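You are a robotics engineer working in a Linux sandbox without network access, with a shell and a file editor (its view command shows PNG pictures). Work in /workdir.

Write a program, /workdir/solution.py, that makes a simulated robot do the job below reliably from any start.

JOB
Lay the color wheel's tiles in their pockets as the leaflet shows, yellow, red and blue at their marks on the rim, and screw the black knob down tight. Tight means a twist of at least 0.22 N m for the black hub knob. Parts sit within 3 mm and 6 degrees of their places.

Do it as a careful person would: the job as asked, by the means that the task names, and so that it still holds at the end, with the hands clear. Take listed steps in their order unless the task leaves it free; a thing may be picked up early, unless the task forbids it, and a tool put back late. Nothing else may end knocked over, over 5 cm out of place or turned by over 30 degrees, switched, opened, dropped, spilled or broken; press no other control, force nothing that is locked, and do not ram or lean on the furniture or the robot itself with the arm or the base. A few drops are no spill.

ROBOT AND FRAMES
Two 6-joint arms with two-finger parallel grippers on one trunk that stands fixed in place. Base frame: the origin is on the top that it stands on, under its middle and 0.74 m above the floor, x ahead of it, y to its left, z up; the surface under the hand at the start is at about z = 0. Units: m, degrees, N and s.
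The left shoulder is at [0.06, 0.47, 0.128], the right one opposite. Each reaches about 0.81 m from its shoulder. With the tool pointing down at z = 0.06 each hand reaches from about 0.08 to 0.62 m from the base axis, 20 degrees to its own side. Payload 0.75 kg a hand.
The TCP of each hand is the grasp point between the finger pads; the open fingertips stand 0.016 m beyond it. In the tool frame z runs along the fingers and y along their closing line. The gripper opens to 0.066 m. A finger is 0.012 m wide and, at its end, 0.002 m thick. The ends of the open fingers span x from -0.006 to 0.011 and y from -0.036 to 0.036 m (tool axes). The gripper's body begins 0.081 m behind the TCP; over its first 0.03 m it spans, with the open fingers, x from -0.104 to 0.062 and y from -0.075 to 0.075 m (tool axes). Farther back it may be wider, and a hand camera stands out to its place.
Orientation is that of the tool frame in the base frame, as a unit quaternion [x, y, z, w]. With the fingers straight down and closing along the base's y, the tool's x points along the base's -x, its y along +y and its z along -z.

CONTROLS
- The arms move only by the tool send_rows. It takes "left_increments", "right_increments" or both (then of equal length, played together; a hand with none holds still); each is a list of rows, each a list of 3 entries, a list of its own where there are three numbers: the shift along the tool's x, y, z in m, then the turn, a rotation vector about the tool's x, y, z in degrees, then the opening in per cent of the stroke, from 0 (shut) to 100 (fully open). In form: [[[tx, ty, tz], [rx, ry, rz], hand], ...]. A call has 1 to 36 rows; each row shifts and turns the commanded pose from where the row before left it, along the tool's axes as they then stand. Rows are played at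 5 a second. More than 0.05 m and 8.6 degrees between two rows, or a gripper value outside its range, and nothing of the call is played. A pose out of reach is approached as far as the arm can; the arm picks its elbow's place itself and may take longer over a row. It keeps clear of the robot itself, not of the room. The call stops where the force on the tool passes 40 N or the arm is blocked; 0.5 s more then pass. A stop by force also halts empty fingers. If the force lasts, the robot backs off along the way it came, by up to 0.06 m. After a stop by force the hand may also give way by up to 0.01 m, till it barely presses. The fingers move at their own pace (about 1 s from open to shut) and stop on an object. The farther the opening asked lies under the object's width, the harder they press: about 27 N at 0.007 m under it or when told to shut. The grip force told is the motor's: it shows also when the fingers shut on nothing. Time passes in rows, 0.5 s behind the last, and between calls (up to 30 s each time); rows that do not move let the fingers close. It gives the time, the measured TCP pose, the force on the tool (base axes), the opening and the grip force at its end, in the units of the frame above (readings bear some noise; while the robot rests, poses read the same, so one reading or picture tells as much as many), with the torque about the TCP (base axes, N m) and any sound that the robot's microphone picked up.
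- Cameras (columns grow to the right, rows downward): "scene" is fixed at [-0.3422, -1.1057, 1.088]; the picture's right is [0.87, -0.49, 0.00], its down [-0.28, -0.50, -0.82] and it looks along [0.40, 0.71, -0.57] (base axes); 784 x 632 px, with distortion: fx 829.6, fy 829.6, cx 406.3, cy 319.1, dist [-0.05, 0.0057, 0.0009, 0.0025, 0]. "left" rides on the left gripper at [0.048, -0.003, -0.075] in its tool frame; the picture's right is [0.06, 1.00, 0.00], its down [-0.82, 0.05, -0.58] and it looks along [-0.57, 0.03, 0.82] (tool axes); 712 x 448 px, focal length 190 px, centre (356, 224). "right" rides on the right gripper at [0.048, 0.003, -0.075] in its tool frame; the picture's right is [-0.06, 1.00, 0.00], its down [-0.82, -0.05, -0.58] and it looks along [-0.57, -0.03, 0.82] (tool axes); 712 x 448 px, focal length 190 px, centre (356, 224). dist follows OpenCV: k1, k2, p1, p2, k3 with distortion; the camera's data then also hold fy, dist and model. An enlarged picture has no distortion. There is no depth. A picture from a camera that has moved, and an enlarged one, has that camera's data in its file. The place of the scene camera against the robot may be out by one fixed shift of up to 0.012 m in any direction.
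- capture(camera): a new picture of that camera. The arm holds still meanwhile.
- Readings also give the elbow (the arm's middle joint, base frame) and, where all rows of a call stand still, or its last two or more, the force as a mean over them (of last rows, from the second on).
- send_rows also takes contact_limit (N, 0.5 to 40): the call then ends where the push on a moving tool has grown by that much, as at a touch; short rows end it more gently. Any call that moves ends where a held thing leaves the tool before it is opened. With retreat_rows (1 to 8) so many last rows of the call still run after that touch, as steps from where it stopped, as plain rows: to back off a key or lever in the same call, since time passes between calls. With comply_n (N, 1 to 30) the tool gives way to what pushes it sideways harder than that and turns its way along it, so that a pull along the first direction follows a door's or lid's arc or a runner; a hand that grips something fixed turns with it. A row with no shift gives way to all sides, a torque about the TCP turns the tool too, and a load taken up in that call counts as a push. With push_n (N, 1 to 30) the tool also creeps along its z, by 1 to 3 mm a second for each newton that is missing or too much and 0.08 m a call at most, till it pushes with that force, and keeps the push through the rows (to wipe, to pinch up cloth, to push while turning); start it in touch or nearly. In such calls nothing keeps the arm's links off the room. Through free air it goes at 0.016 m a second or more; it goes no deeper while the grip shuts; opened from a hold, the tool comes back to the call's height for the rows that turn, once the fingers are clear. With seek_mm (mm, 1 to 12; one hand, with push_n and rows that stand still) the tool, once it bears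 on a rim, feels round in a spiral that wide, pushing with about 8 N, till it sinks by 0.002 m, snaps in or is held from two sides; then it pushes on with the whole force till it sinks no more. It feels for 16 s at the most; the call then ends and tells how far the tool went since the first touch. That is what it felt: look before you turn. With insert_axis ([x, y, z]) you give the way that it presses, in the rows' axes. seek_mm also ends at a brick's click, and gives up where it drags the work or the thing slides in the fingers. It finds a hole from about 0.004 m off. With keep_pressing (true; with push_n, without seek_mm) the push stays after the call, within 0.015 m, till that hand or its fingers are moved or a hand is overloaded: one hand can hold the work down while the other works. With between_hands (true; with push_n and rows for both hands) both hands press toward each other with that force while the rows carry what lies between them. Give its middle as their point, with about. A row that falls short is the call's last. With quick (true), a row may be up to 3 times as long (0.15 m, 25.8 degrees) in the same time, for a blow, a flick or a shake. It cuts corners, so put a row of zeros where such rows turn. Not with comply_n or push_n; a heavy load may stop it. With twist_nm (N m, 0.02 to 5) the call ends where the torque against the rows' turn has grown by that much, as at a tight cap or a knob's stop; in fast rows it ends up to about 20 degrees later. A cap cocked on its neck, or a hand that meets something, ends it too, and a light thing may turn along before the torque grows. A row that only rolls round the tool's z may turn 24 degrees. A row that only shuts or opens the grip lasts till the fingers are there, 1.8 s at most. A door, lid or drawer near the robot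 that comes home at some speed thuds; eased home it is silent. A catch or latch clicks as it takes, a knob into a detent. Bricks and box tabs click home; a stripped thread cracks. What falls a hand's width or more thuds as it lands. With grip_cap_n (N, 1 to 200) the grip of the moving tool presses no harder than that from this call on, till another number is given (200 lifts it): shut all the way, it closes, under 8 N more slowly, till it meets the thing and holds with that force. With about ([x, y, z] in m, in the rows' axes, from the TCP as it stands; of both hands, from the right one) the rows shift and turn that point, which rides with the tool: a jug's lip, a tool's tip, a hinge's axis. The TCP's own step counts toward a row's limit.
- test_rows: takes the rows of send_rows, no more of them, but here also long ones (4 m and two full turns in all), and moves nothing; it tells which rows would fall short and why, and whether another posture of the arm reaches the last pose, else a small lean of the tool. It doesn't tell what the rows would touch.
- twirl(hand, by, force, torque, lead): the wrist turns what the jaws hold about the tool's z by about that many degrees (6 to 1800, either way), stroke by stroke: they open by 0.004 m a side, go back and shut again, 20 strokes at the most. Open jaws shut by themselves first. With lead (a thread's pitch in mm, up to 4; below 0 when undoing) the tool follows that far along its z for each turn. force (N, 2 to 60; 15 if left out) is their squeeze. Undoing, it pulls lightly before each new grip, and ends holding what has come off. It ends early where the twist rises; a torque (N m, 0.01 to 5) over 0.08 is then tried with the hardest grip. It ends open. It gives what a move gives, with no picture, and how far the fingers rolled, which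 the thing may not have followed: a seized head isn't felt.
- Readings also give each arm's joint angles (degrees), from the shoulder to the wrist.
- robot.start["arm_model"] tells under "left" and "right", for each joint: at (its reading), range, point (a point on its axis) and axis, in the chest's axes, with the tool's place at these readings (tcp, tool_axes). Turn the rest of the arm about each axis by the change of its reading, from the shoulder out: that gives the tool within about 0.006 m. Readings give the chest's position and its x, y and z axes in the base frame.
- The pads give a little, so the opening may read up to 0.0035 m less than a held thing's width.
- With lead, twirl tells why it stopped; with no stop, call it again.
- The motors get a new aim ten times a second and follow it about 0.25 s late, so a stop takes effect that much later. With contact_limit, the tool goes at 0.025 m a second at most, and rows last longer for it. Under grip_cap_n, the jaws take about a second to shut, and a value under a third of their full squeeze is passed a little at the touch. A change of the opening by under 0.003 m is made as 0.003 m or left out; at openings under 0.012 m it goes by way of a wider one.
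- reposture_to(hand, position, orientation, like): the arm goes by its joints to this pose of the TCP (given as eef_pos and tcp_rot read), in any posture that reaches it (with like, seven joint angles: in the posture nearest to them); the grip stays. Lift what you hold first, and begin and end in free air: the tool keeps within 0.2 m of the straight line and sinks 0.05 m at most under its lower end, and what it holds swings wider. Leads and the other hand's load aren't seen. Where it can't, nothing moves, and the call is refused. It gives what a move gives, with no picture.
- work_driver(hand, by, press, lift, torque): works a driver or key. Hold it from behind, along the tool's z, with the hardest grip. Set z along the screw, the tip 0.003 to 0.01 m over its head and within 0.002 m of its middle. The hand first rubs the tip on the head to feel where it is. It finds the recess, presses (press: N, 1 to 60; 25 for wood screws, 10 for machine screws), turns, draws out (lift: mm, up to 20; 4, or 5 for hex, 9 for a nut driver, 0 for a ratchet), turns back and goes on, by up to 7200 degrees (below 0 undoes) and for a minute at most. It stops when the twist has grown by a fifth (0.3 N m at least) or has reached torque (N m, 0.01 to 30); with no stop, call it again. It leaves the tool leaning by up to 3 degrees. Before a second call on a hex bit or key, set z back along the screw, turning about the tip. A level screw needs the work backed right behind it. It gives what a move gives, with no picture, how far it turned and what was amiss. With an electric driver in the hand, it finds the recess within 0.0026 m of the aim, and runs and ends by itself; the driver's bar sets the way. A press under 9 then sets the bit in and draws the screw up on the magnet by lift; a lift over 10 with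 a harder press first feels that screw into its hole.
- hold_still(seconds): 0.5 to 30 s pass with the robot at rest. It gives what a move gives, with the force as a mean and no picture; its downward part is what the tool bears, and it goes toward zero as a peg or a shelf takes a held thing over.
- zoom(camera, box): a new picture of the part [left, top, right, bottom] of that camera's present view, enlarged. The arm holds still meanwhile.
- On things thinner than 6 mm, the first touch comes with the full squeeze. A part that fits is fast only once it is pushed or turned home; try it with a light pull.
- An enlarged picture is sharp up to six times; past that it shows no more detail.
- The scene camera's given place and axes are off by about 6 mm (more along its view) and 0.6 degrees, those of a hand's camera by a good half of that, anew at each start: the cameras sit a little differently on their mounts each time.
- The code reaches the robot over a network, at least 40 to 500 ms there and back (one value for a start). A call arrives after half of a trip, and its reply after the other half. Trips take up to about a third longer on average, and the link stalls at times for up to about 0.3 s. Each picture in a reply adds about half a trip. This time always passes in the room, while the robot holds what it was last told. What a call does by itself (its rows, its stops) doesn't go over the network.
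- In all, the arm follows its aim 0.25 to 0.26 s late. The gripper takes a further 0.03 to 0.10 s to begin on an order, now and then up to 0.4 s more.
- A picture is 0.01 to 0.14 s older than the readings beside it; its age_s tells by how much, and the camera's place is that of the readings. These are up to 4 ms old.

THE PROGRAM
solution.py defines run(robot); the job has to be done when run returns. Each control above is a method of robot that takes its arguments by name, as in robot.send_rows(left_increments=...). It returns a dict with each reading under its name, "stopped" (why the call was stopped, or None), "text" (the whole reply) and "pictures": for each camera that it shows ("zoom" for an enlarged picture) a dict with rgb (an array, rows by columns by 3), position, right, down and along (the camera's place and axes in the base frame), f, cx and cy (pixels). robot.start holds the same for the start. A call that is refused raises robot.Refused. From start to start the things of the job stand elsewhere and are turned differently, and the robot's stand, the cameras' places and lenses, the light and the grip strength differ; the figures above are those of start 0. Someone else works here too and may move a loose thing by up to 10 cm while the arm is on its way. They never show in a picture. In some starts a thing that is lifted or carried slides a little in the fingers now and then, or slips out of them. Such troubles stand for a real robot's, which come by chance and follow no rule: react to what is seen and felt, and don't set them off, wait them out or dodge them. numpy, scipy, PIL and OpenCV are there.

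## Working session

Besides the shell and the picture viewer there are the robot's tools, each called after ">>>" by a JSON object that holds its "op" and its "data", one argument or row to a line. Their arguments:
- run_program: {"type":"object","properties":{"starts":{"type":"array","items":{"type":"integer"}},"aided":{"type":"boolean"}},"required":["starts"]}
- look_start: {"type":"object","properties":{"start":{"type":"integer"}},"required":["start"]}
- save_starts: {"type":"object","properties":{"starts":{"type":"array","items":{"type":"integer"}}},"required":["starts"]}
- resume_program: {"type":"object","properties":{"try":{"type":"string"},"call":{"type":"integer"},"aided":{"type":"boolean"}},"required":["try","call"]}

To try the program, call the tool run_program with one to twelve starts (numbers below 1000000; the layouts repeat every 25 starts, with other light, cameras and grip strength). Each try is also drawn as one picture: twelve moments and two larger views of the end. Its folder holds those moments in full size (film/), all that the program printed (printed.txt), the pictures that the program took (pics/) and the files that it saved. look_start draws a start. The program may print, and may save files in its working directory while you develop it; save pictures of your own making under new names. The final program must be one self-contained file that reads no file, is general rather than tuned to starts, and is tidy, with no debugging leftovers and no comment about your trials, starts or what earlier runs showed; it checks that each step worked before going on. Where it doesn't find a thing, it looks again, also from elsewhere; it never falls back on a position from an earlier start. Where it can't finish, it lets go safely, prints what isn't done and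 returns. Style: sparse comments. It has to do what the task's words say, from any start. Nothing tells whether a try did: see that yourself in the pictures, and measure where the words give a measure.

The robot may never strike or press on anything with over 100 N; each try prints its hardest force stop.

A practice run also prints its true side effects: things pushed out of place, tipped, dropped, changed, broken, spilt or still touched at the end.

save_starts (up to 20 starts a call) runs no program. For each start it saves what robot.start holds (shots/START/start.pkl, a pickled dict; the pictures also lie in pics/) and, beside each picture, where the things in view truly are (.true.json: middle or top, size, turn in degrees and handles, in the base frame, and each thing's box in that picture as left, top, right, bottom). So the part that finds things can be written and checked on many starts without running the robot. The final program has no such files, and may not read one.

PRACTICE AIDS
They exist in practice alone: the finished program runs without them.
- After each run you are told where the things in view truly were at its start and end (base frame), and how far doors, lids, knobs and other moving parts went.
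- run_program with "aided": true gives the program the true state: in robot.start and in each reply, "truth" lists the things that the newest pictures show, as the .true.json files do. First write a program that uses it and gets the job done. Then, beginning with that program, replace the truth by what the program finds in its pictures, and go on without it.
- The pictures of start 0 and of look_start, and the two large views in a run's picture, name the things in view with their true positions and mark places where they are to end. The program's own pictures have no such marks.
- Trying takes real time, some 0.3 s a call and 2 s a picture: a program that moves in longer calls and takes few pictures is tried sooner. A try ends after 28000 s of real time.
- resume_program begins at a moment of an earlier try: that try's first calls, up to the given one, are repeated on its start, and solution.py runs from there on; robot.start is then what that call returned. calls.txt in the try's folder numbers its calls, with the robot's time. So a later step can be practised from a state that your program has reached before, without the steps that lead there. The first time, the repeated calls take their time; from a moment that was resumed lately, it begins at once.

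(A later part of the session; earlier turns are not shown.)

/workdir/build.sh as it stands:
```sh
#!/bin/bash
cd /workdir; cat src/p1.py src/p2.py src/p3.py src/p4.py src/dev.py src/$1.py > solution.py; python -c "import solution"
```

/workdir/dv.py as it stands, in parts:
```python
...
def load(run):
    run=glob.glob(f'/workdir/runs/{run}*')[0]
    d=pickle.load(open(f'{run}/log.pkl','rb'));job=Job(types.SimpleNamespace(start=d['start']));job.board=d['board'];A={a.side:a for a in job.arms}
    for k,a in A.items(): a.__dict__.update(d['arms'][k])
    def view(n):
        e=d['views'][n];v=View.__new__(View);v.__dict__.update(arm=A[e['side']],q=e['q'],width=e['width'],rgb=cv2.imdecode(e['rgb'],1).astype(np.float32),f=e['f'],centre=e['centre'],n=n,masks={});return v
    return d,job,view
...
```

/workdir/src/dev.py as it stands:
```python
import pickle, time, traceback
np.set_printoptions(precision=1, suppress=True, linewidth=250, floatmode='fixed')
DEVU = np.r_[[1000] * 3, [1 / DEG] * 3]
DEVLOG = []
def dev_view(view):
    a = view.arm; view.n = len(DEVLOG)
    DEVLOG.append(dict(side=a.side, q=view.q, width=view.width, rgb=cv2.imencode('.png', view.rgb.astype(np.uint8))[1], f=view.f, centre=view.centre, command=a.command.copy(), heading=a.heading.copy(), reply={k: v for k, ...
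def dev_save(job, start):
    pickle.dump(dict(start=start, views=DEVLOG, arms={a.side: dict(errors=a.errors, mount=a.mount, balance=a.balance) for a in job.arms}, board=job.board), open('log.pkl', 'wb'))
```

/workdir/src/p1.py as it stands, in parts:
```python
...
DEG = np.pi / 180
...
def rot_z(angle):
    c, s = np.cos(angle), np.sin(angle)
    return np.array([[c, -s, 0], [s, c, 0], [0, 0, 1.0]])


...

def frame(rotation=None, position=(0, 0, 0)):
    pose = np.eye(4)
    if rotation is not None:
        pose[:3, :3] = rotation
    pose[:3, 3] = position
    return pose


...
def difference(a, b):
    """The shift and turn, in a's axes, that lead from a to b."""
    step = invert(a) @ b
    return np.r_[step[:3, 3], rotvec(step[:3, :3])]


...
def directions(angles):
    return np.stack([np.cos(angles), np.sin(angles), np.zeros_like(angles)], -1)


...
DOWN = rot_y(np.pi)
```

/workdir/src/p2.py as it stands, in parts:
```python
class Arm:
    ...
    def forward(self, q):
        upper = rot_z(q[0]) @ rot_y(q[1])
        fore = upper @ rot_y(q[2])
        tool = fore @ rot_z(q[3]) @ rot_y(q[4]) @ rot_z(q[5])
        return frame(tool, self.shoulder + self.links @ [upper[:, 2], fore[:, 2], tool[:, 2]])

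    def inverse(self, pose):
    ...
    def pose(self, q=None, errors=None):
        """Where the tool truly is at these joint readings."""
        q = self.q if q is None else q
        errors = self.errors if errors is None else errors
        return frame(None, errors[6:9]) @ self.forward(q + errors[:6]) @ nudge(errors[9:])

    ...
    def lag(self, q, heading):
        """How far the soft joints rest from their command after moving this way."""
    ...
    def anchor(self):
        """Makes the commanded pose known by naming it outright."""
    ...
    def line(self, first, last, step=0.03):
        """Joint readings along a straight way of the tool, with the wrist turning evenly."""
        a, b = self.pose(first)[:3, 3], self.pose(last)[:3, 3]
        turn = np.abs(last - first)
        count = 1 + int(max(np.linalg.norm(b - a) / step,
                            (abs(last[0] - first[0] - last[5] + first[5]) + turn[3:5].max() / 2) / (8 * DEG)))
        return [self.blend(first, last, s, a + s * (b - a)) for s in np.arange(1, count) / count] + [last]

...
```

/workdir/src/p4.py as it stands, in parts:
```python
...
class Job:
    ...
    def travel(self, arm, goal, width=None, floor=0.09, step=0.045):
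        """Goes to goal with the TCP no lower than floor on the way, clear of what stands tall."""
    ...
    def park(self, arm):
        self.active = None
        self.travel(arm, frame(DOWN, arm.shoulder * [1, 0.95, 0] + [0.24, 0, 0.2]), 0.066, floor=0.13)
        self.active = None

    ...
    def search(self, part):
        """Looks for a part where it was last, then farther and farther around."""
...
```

View /workdir/runs/015_start13/film.png

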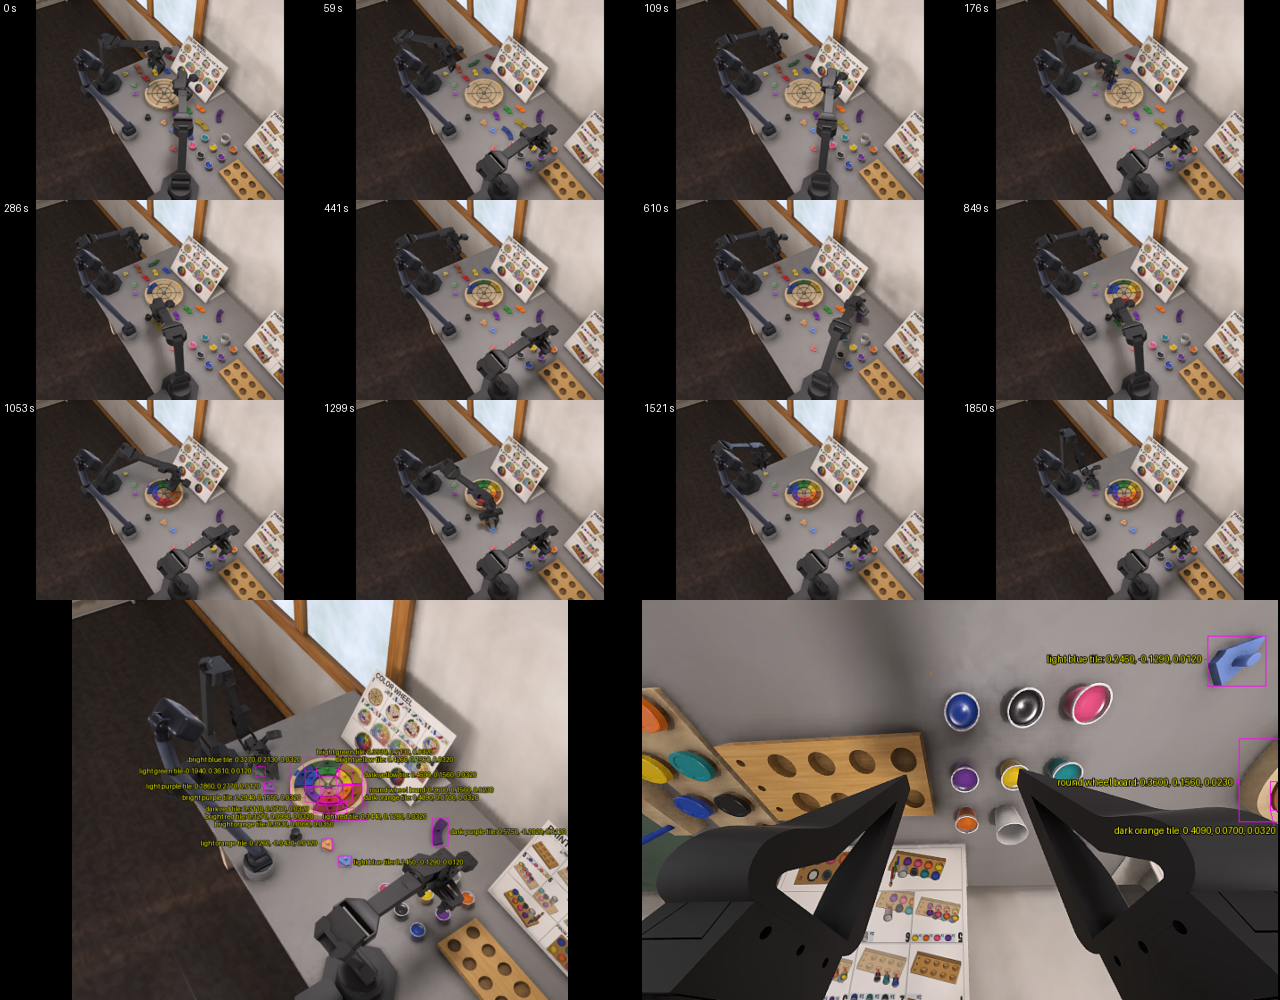

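```bash
cd /workdir; python - <<'E'
import cv2,numpy as np,json
ims=[]
for s in range(25):
    im=cv2.imread(f'shots/{s}/pics/000_scene.png');c=json.load(open(f'shots/{s}/pics/000_scene.json'))
    if s==0: print(c)
    R=np.array([c['right'],c['down'],c['along']]);p=np.array(c['position'])
    y,x=np.meshgrid(np.arange(0.1,-0.8,-0.0025),np.arange(0.85,0.0,-0.0025))
    P=np.dstack([x,y,0*x]).reshape(-1,3)
    K=np.array([[c['f'],0,c['cx']],[0,c.get('fy',c['f']),c['cy']],[0,0,1]])
    uv=cv2.projectPoints((P-p)@R.T,np.zeros(3),np.zeros(3),K,np.array(c['dist']))[0].reshape(x.shape+(2,)).astype(np.float32)
    o=cv2.remap(im,uv,None,cv2.INTER_LINEAR)
    for k in range(1,9): cv2.line(o,(int(k*40),0),(int(k*40),8),(0,255,255));cv2.line(o,(0,int((0.85-k*.1)/.0025)),(8,int((0.85-k*.1)/.0025)),(0,255,255))
    cv2.putText(o,str(s),(12,25),0,.7,(0,255,255),2);ims.append(o)
cv2.imwrite('tmp/a.png',np.vstack([np.hstack(ims[i:i+5]) for i in range(0,25,5)]))
E
```

```text
{'position': [-0.3422, -1.1057, 1.088], 'right': [0.8703, -0.4925, 0.0], 'down': [-0.2822, -0.4988, -0.8195], 'along': [0.4036, 0.7132, -0.5731], 'f': 829.6, 'cx': 406.3, 'cy': 319.1, 'fy': 829.6, 'dist': [-0.05, 0.0057, 0.0009, 0.0025, 0], 'model': 'radial', 'age_s': 0.081}
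```

View /workdir/tmp/a.png

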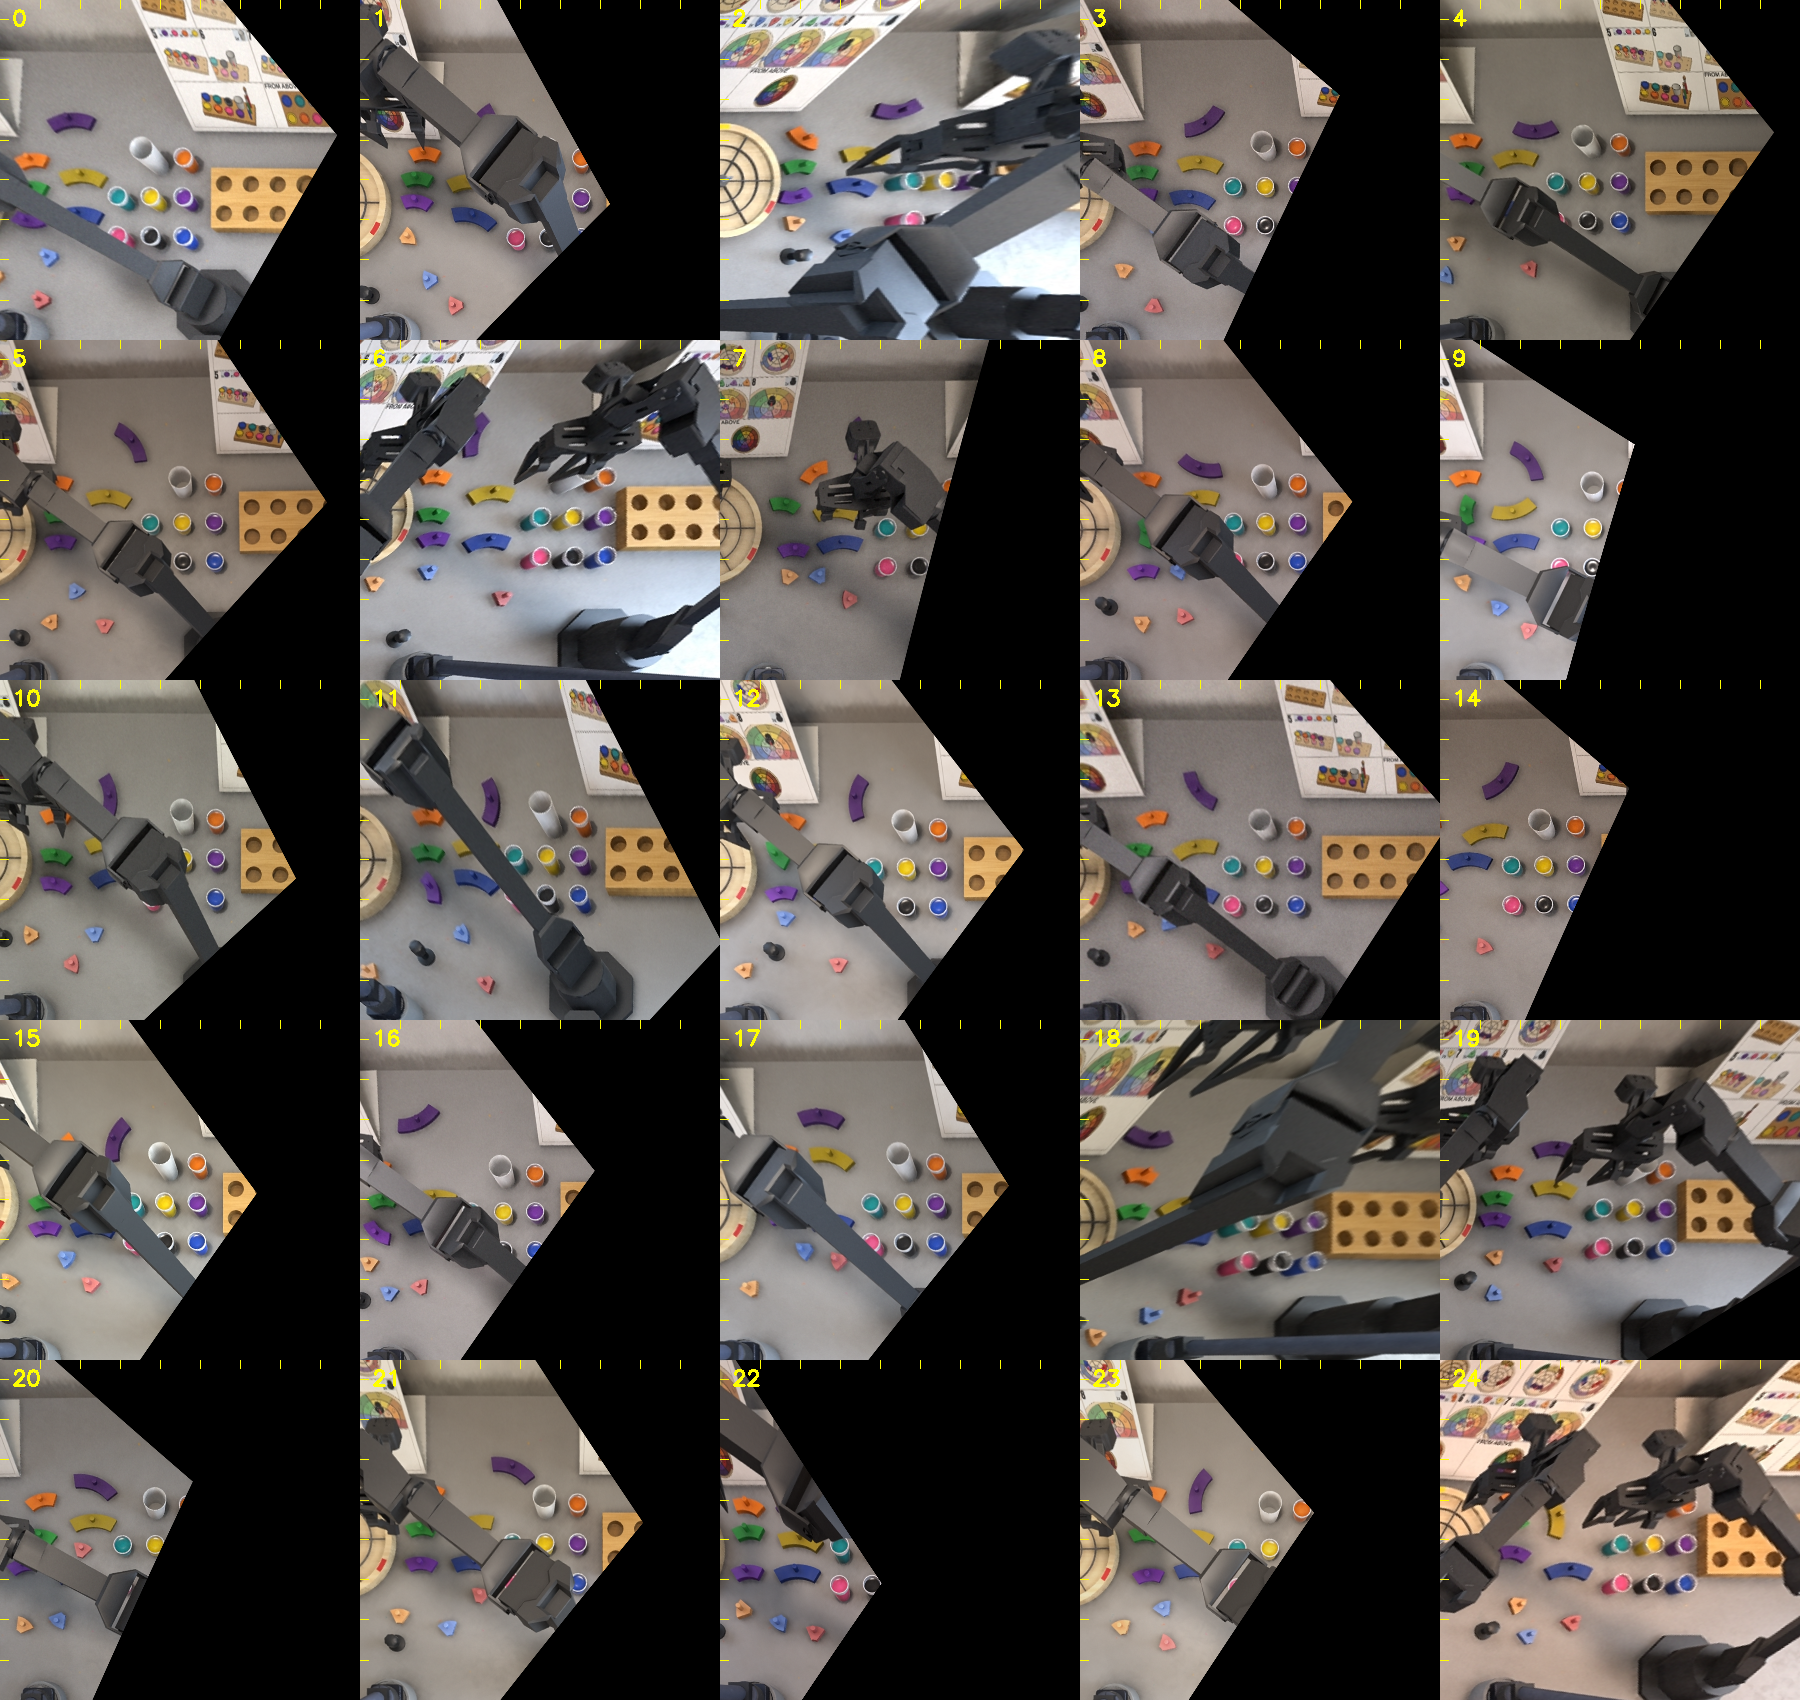

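```bash
cd /workdir; cat > src/x4.py <<'E'
def run(robot):
    job = Job(robot); L, R = job.arms
    import re
    for a in job.arms: a.anchor()
    job.park(R)
    job.travel(L, frame(DOWN, (0.3, 0.47, 0.1)))
    def probe(arm, poses):
        rows, last = [], arm.forward(arm.command)
        for p in poses:
            d = difference(last, p); rows.append([d[:3].tolist(), (d[3:] / DEG).tolist(), 45]); last = p
        r = robot.test_rows(**{arm.side + '_increments': rows})
        return r
    first = True
    out = []
    for z in (0.026, 0.09):
      for az in (-90, -45, 0, 40):
        res = []
        for q5 in range(-165, 166, 30):
            def P(r, zz, q5=q5, az=az): return frame(rot_z((az - q5) * DEG) @ DOWN, np.r_[L.shoulder[:2], zz] + r * directions(np.array(az * DEG)))
            poses = [P(.27, .1, q5 * s, az * s) for s in (.33, .66, 1)] + [P(.25, z)]
            rs = np.arange(0.24, 0.085, -0.005)[:32]
            r = probe(L, poses + [P(x, z) for x in rs])
            if first: print({k: v for k, v in r.items() if k != 'pictures'}); first = False
            m = re.search(r'row (\d+)[^\n]*', r['text'])
            out.append(r['text'])
            k = int(m.group(1)) - 5 if m else None
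            res.append('%d:%s' % (q5, 'ok' if k is None else ('%.3f' % rs[k] if k >= 0 else 'early') + ('b' if 'body' in m.group(0) else 'j')))
        print(z, az, ' '.join(res))
    for ang in (90, 45, 0):
        res = []
        for yaw in range(-180, 180, 30):
            def P(r, zz): return frame(rot_z(yaw * DEG) @ DOWN, np.r_[0, 0, zz] + r * directions(np.array(ang * DEG)))
            q = L.inverse(P(.2, .1)); q0 = L.command
            poses = [L.forward(q0 + s * (q - q0)) for s in (.33, .66, 1)] + [P(.2, .026)]
            rs = np.arange(0.19, 0.03, -0.005)[:32]
            r = probe(L, poses + [P(x, .026) for x in rs])
            m = re.search(r'row (\d+)[^\n]*', r['text'])
            out.append(r['text'])
            k = int(m.group(1)) - 5 if m else None
            res.append('%d:%s' % (yaw, 'ok' if k is None else ('%.3f' % rs[k] if k >= 0 else 'early') + ('b' if 'body' in m.group(0) else 'j')))
        print('trunk', ang, ' '.join(res))
    open('texts.txt', 'w').write('\n----\n'.join(out))
E
./build.sh x4
```

```text
(no output)
```

>>> {"op": "run_program", "data": {
  "starts": [13]
}}

```text
start 13: the program ran to its end; ended at 45 s after 136 calls; force stops 0; side effects: none; picture: runs/016_start13/film.png
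truly, at the start (base frame, m): round wheel board middle [0.36, 0.156, 0.023], turned -90.0 degrees; light yellow tile middle [0.224, 0.487, 0.012], turned 73.0 degrees; light orange tile middle [0.226, -0.043, 0.012], turned -118.0 degrees; light red tile middle [0.174, -0.238, 0.012], turned -107.0 degrees; light purple tile middle [0.186, 0.277, 0.012], turned -98.0 degrees; light blue tile middle [0.245, -0.129, 0.012], turned -13.0 degrees; light green tile middle [0.221, 0.354, 0.012], turned -111.0 degrees; bright yellow tile middle [0.42, 0.376, 0.012], turned -101.0 degrees; bright orange tile middle [0.502, -0.086, 0.012], turned -79.0 degrees; bright red tile middle [0.331, 0.368, 0.012], turned -80.0 degrees; bright purple tile middle [0.33, -0.045, 0.012], turned -104.0 degrees; bright blue tile middle [0.505, 0.351, 0.012], turned -85.0 degrees; bright green tile middle [0.423, -0.046, 0.012], turned -85.0 degrees; dark yellow tile middle [0.428, -0.193, 0.012], turned -79.0 degrees; dark orange tile middle [0.333, 0.486, 0.012], turned -96.0 degrees; dark red tile middle [0.617, 0.457, 0.012], turned 113.0 degrees
truly, at the end (base frame, m): round wheel board middle [0.36, 0.156, 0.023], turned -90.0 degrees; light yellow tile middle [0.224, 0.487, 0.012], turned 73.0 degrees; light orange tile middle [0.226, -0.043, 0.012], turned -118.0 degrees; light red tile middle [0.174, -0.238, 0.012], turned -107.0 degrees; light purple tile middle [0.186, 0.277, 0.012], turned -98.0 degrees; light blue tile middle [0.245, -0.129, 0.012], turned -13.0 degrees; light green tile middle [0.221, 0.354, 0.012], turned -111.0 degrees; bright yellow tile middle [0.42, 0.376, 0.012], turned -101.0 degrees; bright orange tile middle [0.502, -0.086, 0.012], turned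 -79.0 degrees; bright red tile middle [0.331, 0.368, 0.012], turned -80.0 degrees; bright purple tile middle [0.33, -0.045, 0.012], turned -104.0 degrees; bright blue tile middle [0.505, 0.351, 0.012], turned -85.0 degrees; bright green tile middle [0.423, -0.046, 0.012], turned -85.0 degrees; dark yellow tile middle [0.428, -0.193, 0.012], turned -79.0 degrees; dark orange tile middle [0.333, 0.486, 0.012], turned -96.0 degrees; dark red tile middle [0.617, 0.457, 0.012], turned 113.0 degrees
## 5.2 right joints allow a turn about the tool's z of [170.0, -180.0]
## 8.2 left joints allow a turn about the tool's z of [170.0, -170.0]
{'stopped': None, 'text': "left hand would fall short: row 25, 26, 27, 28, 29, 30, 31, 32, 33, 34, 35 (row 25: the arm would meet the robot's body; short by 0.006 m and 0.0 degrees; no clear posture reaches the last pose from here)", 'left hand would fall short': "row 25, 26, 27, 28, 29, 30, 31, 32, 33, 34, 35 (row 25: the arm would meet the robot's body; short by 0.006 m and 0.0 degrees; no clear posture reaches the last pose from here)"}
0.026 -90 -165:0.140b -135:0.165b -105:0.165b -75:0.170b -45:0.155b -15:0.135b 15:0.140b 45:0.165b 75:0.165b 105:0.170b 135:0.155b 165:0.145b
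0.026 -45 -165:0.140b -135:0.165b -105:0.175b -75:0.175b -45:0.170b -15:0.145b 15:0.135b 45:0.165b 75:0.175b 105:0.175b 135:0.170b 165:0.145b
0.026 0 -165:0.140b -135:0.165b -105:0.170b -75:0.165b -45:0.165b -15:0.145b 15:0.140b 45:0.165b 75:0.170b 105:0.165b 135:0.165b 165:0.145b
0.026 40 -165:0.145b -135:0.170b -105:0.175b -75:0.175b -45:0.165b -15:0.140b 15:0.145b 45:0.170b 75:0.175b 105:0.175b 135:0.165b 165:0.145b
0.09 -90 -165:0.120b -135:0.140b -105:0.145b -75:0.145b -45:0.130b -15:0.110b 15:0.125b 45:0.140b 75:0.145b 105:0.145b 135:0.125b 165:0.105b
0.09 -45 -165:0.110b -135:0.130b -105:0.150b -75:0.150b -45:0.145b -15:0.125b 15:0.120b 45:0.140b 75:0.150b 105:0.150b 135:0.140b 165:0.120b
0.09 0 -165:0.120b -135:0.135b -105:0.140b -75:0.140b -45:0.140b -15:0.125b 15:0.125b 45:0.135b 75:0.140b 105:0.140b 135:0.135b 165:0.120b
0.09 40 -165:0.125b -135:0.140b -105:0.150b -75:0.155b -45:0.140b -15:0.120b 15:0.130b 45:0.145b 75:0.150b 105:0.150b 135:0.135b 165:0.115b
trunk 90 -180:0.100b -150:0.100b -120:0.110b -90:0.130b -60:0.075b -30:0.100b 0:0.100b 30:0.100b 60:0.075b 90:0.075b 120:0.075b 150:0.100b
trunk 45 -180:0.090b -150:0.115b -120:0.110b -90:0.090b -60:0.100b -30:0.100b 0:0.090b 30:0.080b 60:0.070b 90:0.110j 120:0.100b 150:0.100b
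trunk 0 -180:0.115b -150:0.075b -120:0.100b -90:0.100b -60:0.100b -30:0.075b 0:0.075b 30:0.075b 60:0.100b 90:0.100b 120:0.100b 150:0.075b
```

```bash
cd /workdir; cat b6.py; cat > b7.py <<'E'
from dv import *
seqs=[]
for run in ('015_start3','015_start7','015_start10','015_start13'):
    d,job,view=load(run)
    for a in job.arms:
        s=[];prev=None
        for n,e in enumerate(d['views']):
            if e['side']!=a.side: continue
            if run.endswith('13') and e['reply']['time_s']>1470: break
            p=a.pose(e['q']);onb=np.linalg.norm((p-job.board)[:2,3])<.14
            touch=e['width']<.02 and p[2,3]<(.053 if onb else .031) or (e['width']>.02 and e['width']<.031 and onb and p[2,3]<.08 and e['reply'][a.side+'_finger_force']>5)
            J=np.array([(a.forward(e['q']+1e-4*np.eye(6)[i])-a.forward(e['q']))[:3,3]/1e-4 for i in range(6)]).T
            a.bias=np.zeros(6)
            res=e['q']-e['command']-a.lag(e['q'],e['heading'])
            dq=e['q']-prev['q'] if prev else np.ones(6);dc=e['command']-prev['command'] if prev else np.ones(6)
            s.append(dict(res=res,h=e['heading'],J=J,touch=touch,dq=dq,dc=dc,z=p[2,3],n=n,q=e['q'],t=e['reply']['time_s']));prev=e
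        seqs.append(s)
pickle.dump(seqs,open('tmp/seqs.pkl','wb'))
E
python b7.py; cat > b8.py <<'E'
import pickle,numpy as np,itertools
DEG=np.pi/180
seqs=pickle.load(open('tmp/seqs.pkl','rb'))
def ev(gl,gs,cross,decay=0):
    E=[];Q=[]
    for s in seqs:
        b=np.zeros((2,6))
        for r in s:
            k=(r['h']>0).astype(int);i=np.arange(6);moved=np.abs(r['dc'])>1e-6
            err=r['res']-b[k,i]
            if r['touch']: continue
            if r['z']<.065 and r['t']>200: E.append(r['J']@(err*moved)*1000);Q.append(err*moved/DEG)
            g=np.where(np.abs(r['dq'])>.5*DEG,gl,gs)*moved*np.clip(err,-.6*DEG,.6*DEG)
            b[k,i]+=g;b[1-k,i]+=cross*g
    E=np.array(E);return np.sqrt((E**2).mean(0)),np.percentile(np.hypot(E[:,0],E[:,1]),[50,90]),np.sqrt((np.array(Q)**2).mean(0))
np.set_printoptions(precision=2,suppress=True)
for gl,gs,c in [(.25,0,1),(.25,.25,1),(.5,.5,1),(.25,.25,.5),(.5,.5,.5),(.25,.25,0),(.5,.5,0),(.35,.35,.5),(.7,.7,.5),(.25,.5,.5),(.5,.25,.5),(.15,.15,.5)]: print(gl,gs,c,*ev(gl,gs,c))
E
python b8.py
```

```text
from dv import *
import re
rows=[]
for run in ['015_start3','015_start7','015_start10','015_start13']:
    d,job,view=load(run);txt=open(f'runs/{run}/printed.txt').read();A={a.side:a for a in job.arms}
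    m=re.search(r'!! \S.*?(\d+\.\d) \[',txt);tmax=float(m[1]) if m else 1e9
    bad=set()
    for m in re.finditer(r'^ set (\d+) .* h (\S+)',txt,re.M):
        if float(m[2])<6.5: bad.add(int(m[1]))
    prev={}
    for n,e in enumerate(d['views']):
        if e['reply']['time_s']>=tmax: break
        p=prev.get(e['side']);prev[e['side']]=e
        if p is None or n in bad: continue
        a=A[e['side']];q=e['q']
        r1=a.links[0]*np.sin(q[1]);r2=a.links[1]*np.sin(q[1]+q[2]);r3=a.links[2]*np.sin(q[1]+q[2]+q[4])
        rows.append((run,e['side'],e['reply']['time_s'],(q-e['command'])/DEG,e['heading'],(e['command']-p['command'])/DEG,(q-p['q'])/DEG,(r1,r2,r3),(a.lag(q,e['heading']))/DEG))
pickle.dump(rows,open('tmp/rows.pkl','wb'))
np.set_printoptions(precision=2)
for run in sorted({r[0] for r in rows}):
  for side in ('left','right'):
    R=[r for r in rows if r[0]==run and r[1]==side];e=np.array([r[3]-r[8] for r in R]);h=np.array([r[4] for r in R]);mv=np.abs([r[5] for r in R])>1e-6
    n=len(R)
    print(run[4:],side,n,'mean',e.mean(0),'late',e[-n//4:].mean(0),'dplay',-(e*h*mv).sum(0)/mv.sum(0),'sd',e.std(0))
0.25 0 1 [17.34  4.   27.1 ] [ 1.56 45.98] [0.34 3.81 0.78 4.65 2.3  3.3 ]
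0.25 0.25 1 [7.9  3.97 3.57] [1.27 5.79] [0.14 0.79 1.13 1.95 0.78 0.9 ]
0.5 0.5 1 [2.23 2.72 3.47] [1.19 3.23] [0.13 0.4  0.81 0.49 1.53 0.22]
0.25 0.25 0.5 [7.52 4.74 7.66] [ 1.18 12.24] [0.28 0.91 0.65 2.09 1.68 1.09]
0.5 0.5 0.5 [2.94 4.92 7.54] [1.17 3.47] [0.23 0.89 0.61 0.81 1.75 0.53]
0.25 0.25 0 [ 7.88 12.84 10.69] [ 1.3  10.73] [0.69 1.15 0.77 2.43 3.91 1.53]
0.5 0.5 0 [ 6.33 10.49  9.05] [1.33 8.53] [0.5  1.05 0.64 1.45 3.12 1.09]
0.35 0.35 0.5 [4.96 4.37 6.92] [1.18 4.84] [0.26 0.83 0.65 1.27 1.38 0.65]
0.7 0.7 0.5 [2.7  5.69 8.17] [1.2  3.49] [0.19 0.94 0.64 0.7  2.07 0.49]
0.25 0.5 0.5 [4.59 4.51 7.14] [1.12 3.73] [0.23 0.84 0.75 1.21 1.31 0.68]
0.5 0.25 0.5 [4.16 4.16 7.01] [1.27 6.23] [0.28 0.85 0.69 1.1  1.42 0.57]
0.15 0.15 0.5 [11.95  7.42 15.14] [ 1.2  29.74] [0.44 1.79 0.56 3.7  3.19 2.59]
```

```bash
cd /workdir; grep -c '!!' runs/015_start*/printed.txt; for s in 3 7 10; do grep '!!' runs/015_start$s/printed.txt | head -4 | cut -c1-200; done; python - <<'E'
import re
s=open('b7.py').read()
s=s.replace("if run.endswith('13') and e['reply']['time_s']>1470: break","if e['reply']['time_s']>tmax: break").replace("    for a in job.arms:\n","    import re;m=re.search(r'!! \\S.*?(\\d+\\.\\d) \\[',open(f'runs/{run}/printed.txt').read());tmax=float(m[1])-1 if m else 1e9\n    for a in job.arms:\n")
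open('b7.py','w').write(s)
E
python b7.py; python b8.py
```

```text
runs/015_start10/printed.txt:13
runs/015_start13/printed.txt:47
runs/015_start3/printed.txt:8
runs/015_start7/printed.txt:0
!! None 1010.6 [-0.2, -0.2, 3.8] 0.0304
!! None 1037.0 [0.5, 0.8, 2.1] 0.03
!! None 1064.5 [0.0, -1.2, 2.4] 0.03
!! None 1094.0 [0.4, -0.2, 1.0] 0.03
!! stopped in row 15 (left hand): the torque grew by the amount asked; the commanded pose is now the measured one 1604.3 [1.3, 0.6, -0.1] 0.0268
!! stopped in row 3 (left hand): the torque grew by the amount asked; the commanded pose is now the measured one 1627.3 [0.7, -0.5, -1.2] 0.0276
!! stopped in row 3 (left hand): the torque grew by the amount asked; the commanded pose is now the measured one 1657.4 [0.4, -0.2, 0.3] 0.0272
!! stopped in row 3 (left hand): the torque grew by the amount asked; the commanded pose is now the measured one 1686.9 [0.0, -1.0, 1.0] 0.0268
0.25 0 1 [1.44 1.23 1.98] [1.37 2.98] [0.16 0.25 0.42 0.15 0.31 0.21]
0.25 0.25 1 [1.04 1.09 1.89] [1.14 2.36] [0.12 0.24 0.39 0.16 0.3  0.2 ]
0.5 0.5 1 [1.06 1.07 1.96] [1.12 2.52] [0.11 0.23 0.38 0.17 0.3  0.2 ]
0.25 0.25 0.5 [0.98 1.06 2.01] [1.06 2.28] [0.12 0.25 0.4  0.14 0.3  0.19]
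0.5 0.5 0.5 [1.06 1.08 2.11] [1.07 2.46] [0.12 0.25 0.4  0.15 0.3  0.19]
0.25 0.25 0 [1.02 1.1  2.1 ] [1.11 2.41] [0.12 0.26 0.4  0.14 0.3  0.2 ]
0.5 0.5 0 [1.13 1.17 2.26] [1.16 2.62] [0.12 0.27 0.41 0.15 0.31 0.2 ]
0.35 0.35 0.5 [1.01 1.06 2.04] [1.06 2.34] [0.12 0.25 0.4  0.14 0.3  0.19]
0.7 0.7 0.5 [1.13 1.15 2.27] [1.12 2.67] [0.12 0.26 0.4  0.15 0.31 0.2 ]
0.25 0.5 0.5 [0.99 1.06 2.04] [1.03 2.32] [0.12 0.25 0.39 0.14 0.3  0.2 ]
0.5 0.25 0.5 [1.08 1.1  2.15] [1.1 2.5] [0.12 0.25 0.41 0.14 0.3  0.19]
0.15 0.15 0.5 [0.96 1.08 2.  ] [1.06 2.25] [0.12 0.25 0.4  0.14 0.3  0.2 ]
```

```bash
cd /workdir; cat > b9.py <<'E'
from dv import *
np.set_printoptions(precision=2)
seqs=pickle.load(open('tmp/seqs.pkl','rb'))
d,job,view=load('015_start3');a=job.arms[0];L=a.links
print(L, a.limits/DEG)
for j in range(6):
    X=[];Y=[];S=[];T=[]
    for k,s in enumerate(seqs):
        for r in s:
            if r['touch'] or abs(r['dc'][j])<1e-6 or r['h'][j]==0: continue
            q=r['q'];h=r['h'][j];lag=(r['res']+a.lag(q,r['h']))[j]/DEG
            r1,r2,r3=L[0]*np.sin(q[1]),L[1]*np.sin(q[1]+q[2]),L[2]*np.sin(q[1]+q[2]+q[4])
            short=float(abs(r['dq'][j])<1.0*DEG)
            X.append([h,r1,r2,r3,h*r1,h*r2,h*short,short]);Y.append(lag);S.append(k);T.append((r['t'],r['res'][j]/DEG))
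    X=np.array(X);Y=np.array(Y);S=np.array(S);T=np.array(T);O=np.eye(8)[S]
    def fit(A,Y):
        c=np.linalg.lstsq(A,Y,rcond=None)[0];return c,(Y-A@c).std()
    c,sd=fit(np.hstack([X,O]),Y);c2,sd2=fit(np.hstack([X,O,O*T[:,:1]/1000,O*X[:,:1]]),Y)
    print(j,len(Y),'now %.2f'%fit(O,T[:,1])[1],'new %.2f'%sd,c[:8],'int',c[8:]);print('     with drift/play per arm %.2f'%sd2,'drift',c2[16:24],'play',c2[24:]+c2[0])
E
python b9.py
```

```text
[0.31 0.30 0.20] [[-175.01  174.99]
 [ -92.77   81.23]
 [  -9.25  166.75]
 [-174.96  175.04]
 [-105.01  125.99]
 [-175.05  174.95]]
0 1082 now 0.20 new 0.19 [-0.02  0.15  0.48 -0.79  0.82 -1.14 -0.15 -0.03] int [-0.16 -0.12 -0.07 -0.09 -0.39  0.01 -0.12 -0.26]
     with drift/play per arm 0.17 drift [ 0.02 -0.08  0.10 -0.07 -0.33  0.10 -0.06 -0.00] play [-0.05 -0.08 -0.05 -0.05 -0.04 -0.03 -0.06 -0.04]
1 1190 now 0.38 new 0.36 [-0.09  3.10 -0.86  1.38 -1.29 -1.14 -0.14  0.00] int [1.00 0.83 0.97 0.87 0.74 0.63 0.84 0.54]
     with drift/play per arm 0.36 drift [ 0.07  0.46  0.14  0.25 -0.03 -0.16  0.01  0.13] play [-0.11 -0.22 -0.15 -0.16 -0.15 -0.24 -0.16 -0.07]
2 1212 now 0.68 new 0.67 [ 0.22 -1.20  8.95 -0.85  1.40 -2.93 -0.19 -0.02] int [-1.80 -1.95 -2.24 -1.76 -1.34 -1.08 -1.65 -1.20]
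     with drift/play per arm 0.64 drift [ 0.12 -0.76 -0.38 -0.08  0.23  0.14  0.16 -0.21] play [0.45 0.36 0.54 0.48 0.16 0.04 0.35 0.52]
3 824 now 0.21 new 0.19 [-0.51 -0.24 -0.68 -0.18 -0.28  1.50  0.02 -0.01] int [0.19 0.27 0.26 0.21 0.39 0.18 0.10 0.36]
     with drift/play per arm 0.18 drift [-0.22  0.35  0.15  0.09  0.14 -0.02 -0.19 -0.11] play [-0.47 -0.44 -0.41 -0.38 -0.44 -0.39 -0.47 -0.43]
4 1163 now 0.43 new 0.41 [-0.04  0.37  0.31  2.13  0.09 -0.18 -0.08  0.04] int [-0.37  0.01  0.20 -0.13 -0.51 -0.62 -0.23 -0.45]
     with drift/play per arm 0.39 drift [-0.18  0.34  0.37 -0.03 -0.32  0.02 -0.17  0.17] play [ 0.04  0.03  0.08  0.09 -0.06 -0.02  0.01  0.09]
5 1027 now 0.28 new 0.27 [-0.48  0.16  1.23 -1.01  0.35  0.39 -0.06 -0.01] int [-0.23 -0.18 -0.21 -0.33 -0.69 -0.13 -0.23 -0.46]
     with drift/play per arm 0.25 drift [ 0.38 -0.07  0.24 -0.14 -0.30  0.17 -0.06  0.00] play [-0.66 -0.62 -0.60 -0.60 -0.64 -0.45 -0.59 -0.64]
```

```bash
cd /workdir; cat > b10.py <<'E'
from dv import *
seqs=pickle.load(open('tmp/seqs.pkl','rb'))
im=np.full((1200,1600,3),255,np.uint8)
for row,(k,j) in enumerate([(0,2),(0,1),(0,4),(2,2),(2,1),(2,4)]):
    y0=row*200+100;cv2.line(im,(0,y0),(1600,y0),(0,0,0));cv2.putText(im,f'{k} j{j}',(0,y0-80),0,.6,(0,0,0))
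    for d in(-1,1):cv2.line(im,(0,y0+d*40),(1600,y0+d*40),(200,200,200))
    for i,r in enumerate(seqs[k][:400]):
        c=(0,160,0) if r['touch'] else (0,0,255) if r['h'][j]>0 else (255,0,0)
        cv2.circle(im,(i*4,int(y0-40*r['res'][j]/DEG)),3 if abs(r['dq'][j])>3*DEG else 2,c,-1 if abs(r['dq'][j])<3*DEG else 1)
cv2.imwrite('tmp/a.png',im)
E
python b10.py
```

```text
(no output)
```

View /workdir/tmp/a.png

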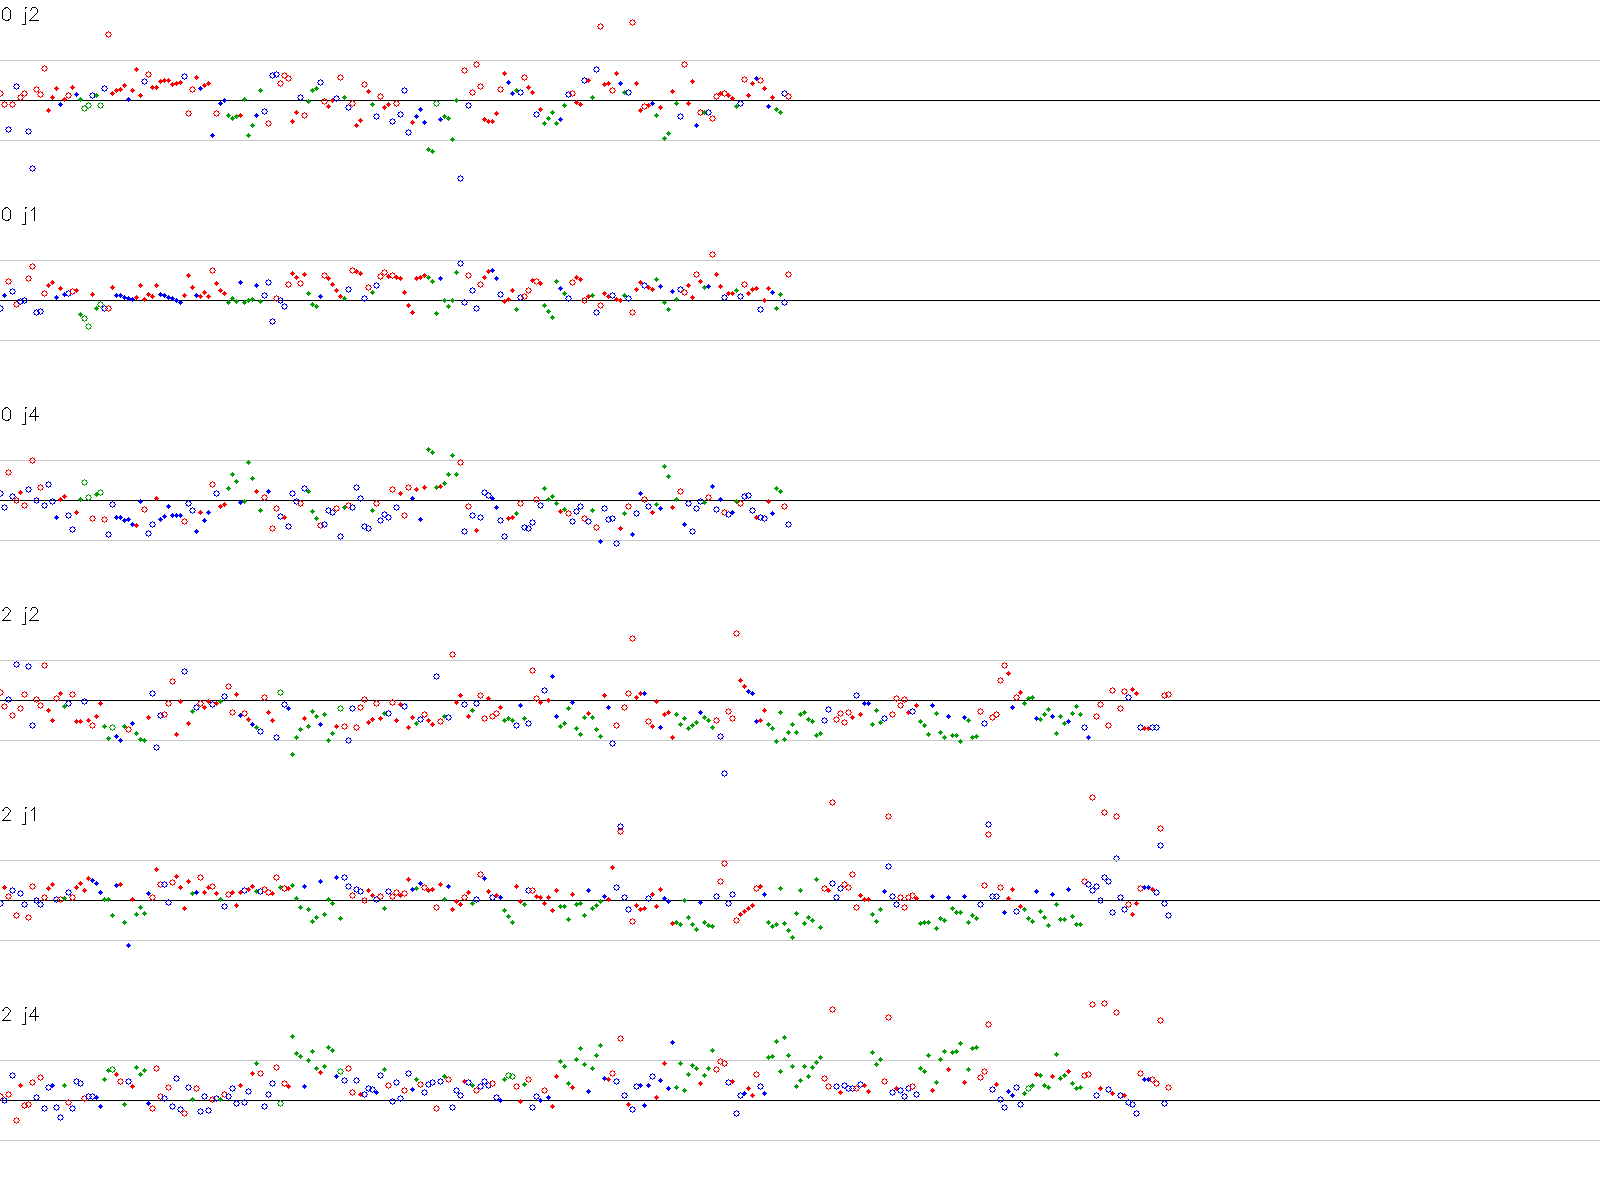

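```bash
cd /workdir; cat > b11.py <<'E'
from dv import *
seqs=pickle.load(open('tmp/seqs.pkl','rb'))
im=np.full((1000,1500,3),255,np.uint8)
for j in range(6):
    x0,y0=250+500*(j%3),250+500*(j//3);S=130
    cv2.line(im,(x0-240,y0),(x0+240,y0),(0,0,0));cv2.line(im,(x0,y0-240),(x0,y0+240),(0,0,0));cv2.line(im,(x0-240,y0+240),(x0+240,y0-240),(200,200,200));cv2.putText(im,f'j{j}',(x0-230,y0-220),0,.7,(0,0,0))
    for t in (-1,1): cv2.line(im,(x0+t*S,y0-5),(x0+t*S,y0+5),(0,0,0));cv2.line(im,(x0-5,y0+t*S),(x0+5,y0+t*S),(0,0,0))
    same=[];rev=[];still=[]
    for s in seqs:
        for p,r in zip(s,s[1:]):
            if p['touch'] or r['touch'] or np.abs(r['dq']).max()>4*DEG or r['t']-p['t']>6: continue
            dc,dq=r['dc'][j]/DEG,r['dq'][j]/DEG;h=p['h'][j]
            if h==0: continue
            if abs(dc)<1e-4: still.append(dq*h)
            elif r['h'][j]==h: same.append((dc*h,dq*h,(r['res'][j]-.5*p['res'][j])/DEG))
            else: rev.append((dc*h,dq*h))
            if abs(dc)<1.8: cv2.circle(im,(int(x0+dc*h*S),int(y0-dq*h*S)),2,(0,0,255) if r['h'][j]==h else (255,0,0),-1)
    same=np.array(same);rev=np.array(rev)
    print(j,'still n %d mean %.2f sd %.2f'%(len(still),np.mean(still),np.std(still)),'same n %d err %.2f sd %.2f (half: %.2f)'%(len(same),(same[:,1]-same[:,0]).mean(),(same[:,1]-same[:,0]).std(),same[:,2].std()),'rev n %d err %.2f sd %.2f'%(len(rev),(rev[:,1]-rev[:,0]).mean(),(rev[:,1]-rev[:,0]).std()))
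cv2.imwrite('tmp/a.png',im)
E
python b11.py
```

```text
0 still n 114 mean 0.02 sd 0.04 same n 283 err 0.02 sd 0.08 (half: 0.11) rev n 93 err 0.50 sd 0.12
1 still n 71 mean 0.04 sd 0.07 same n 286 err 0.07 sd 0.26 (half: 0.24) rev n 133 err 1.49 sd 0.31
2 still n 48 mean 0.09 sd 0.19 same n 310 err -0.09 sd 0.51 (half: 0.38) rev n 132 err 0.72 sd 0.37
3 still n 206 mean 0.06 sd 0.13 same n 124 err 0.04 sd 0.21 (half: 0.20) rev n 160 err 0.14 sd 0.19
4 still n 97 mean 0.03 sd 0.21 same n 245 err -0.03 sd 0.38 (half: 0.31) rev n 148 err 0.07 sd 0.36
5 still n 174 mean 0.08 sd 0.13 same n 160 err 0.06 sd 0.24 (half: 0.24) rev n 156 err 0.51 sd 0.28
```

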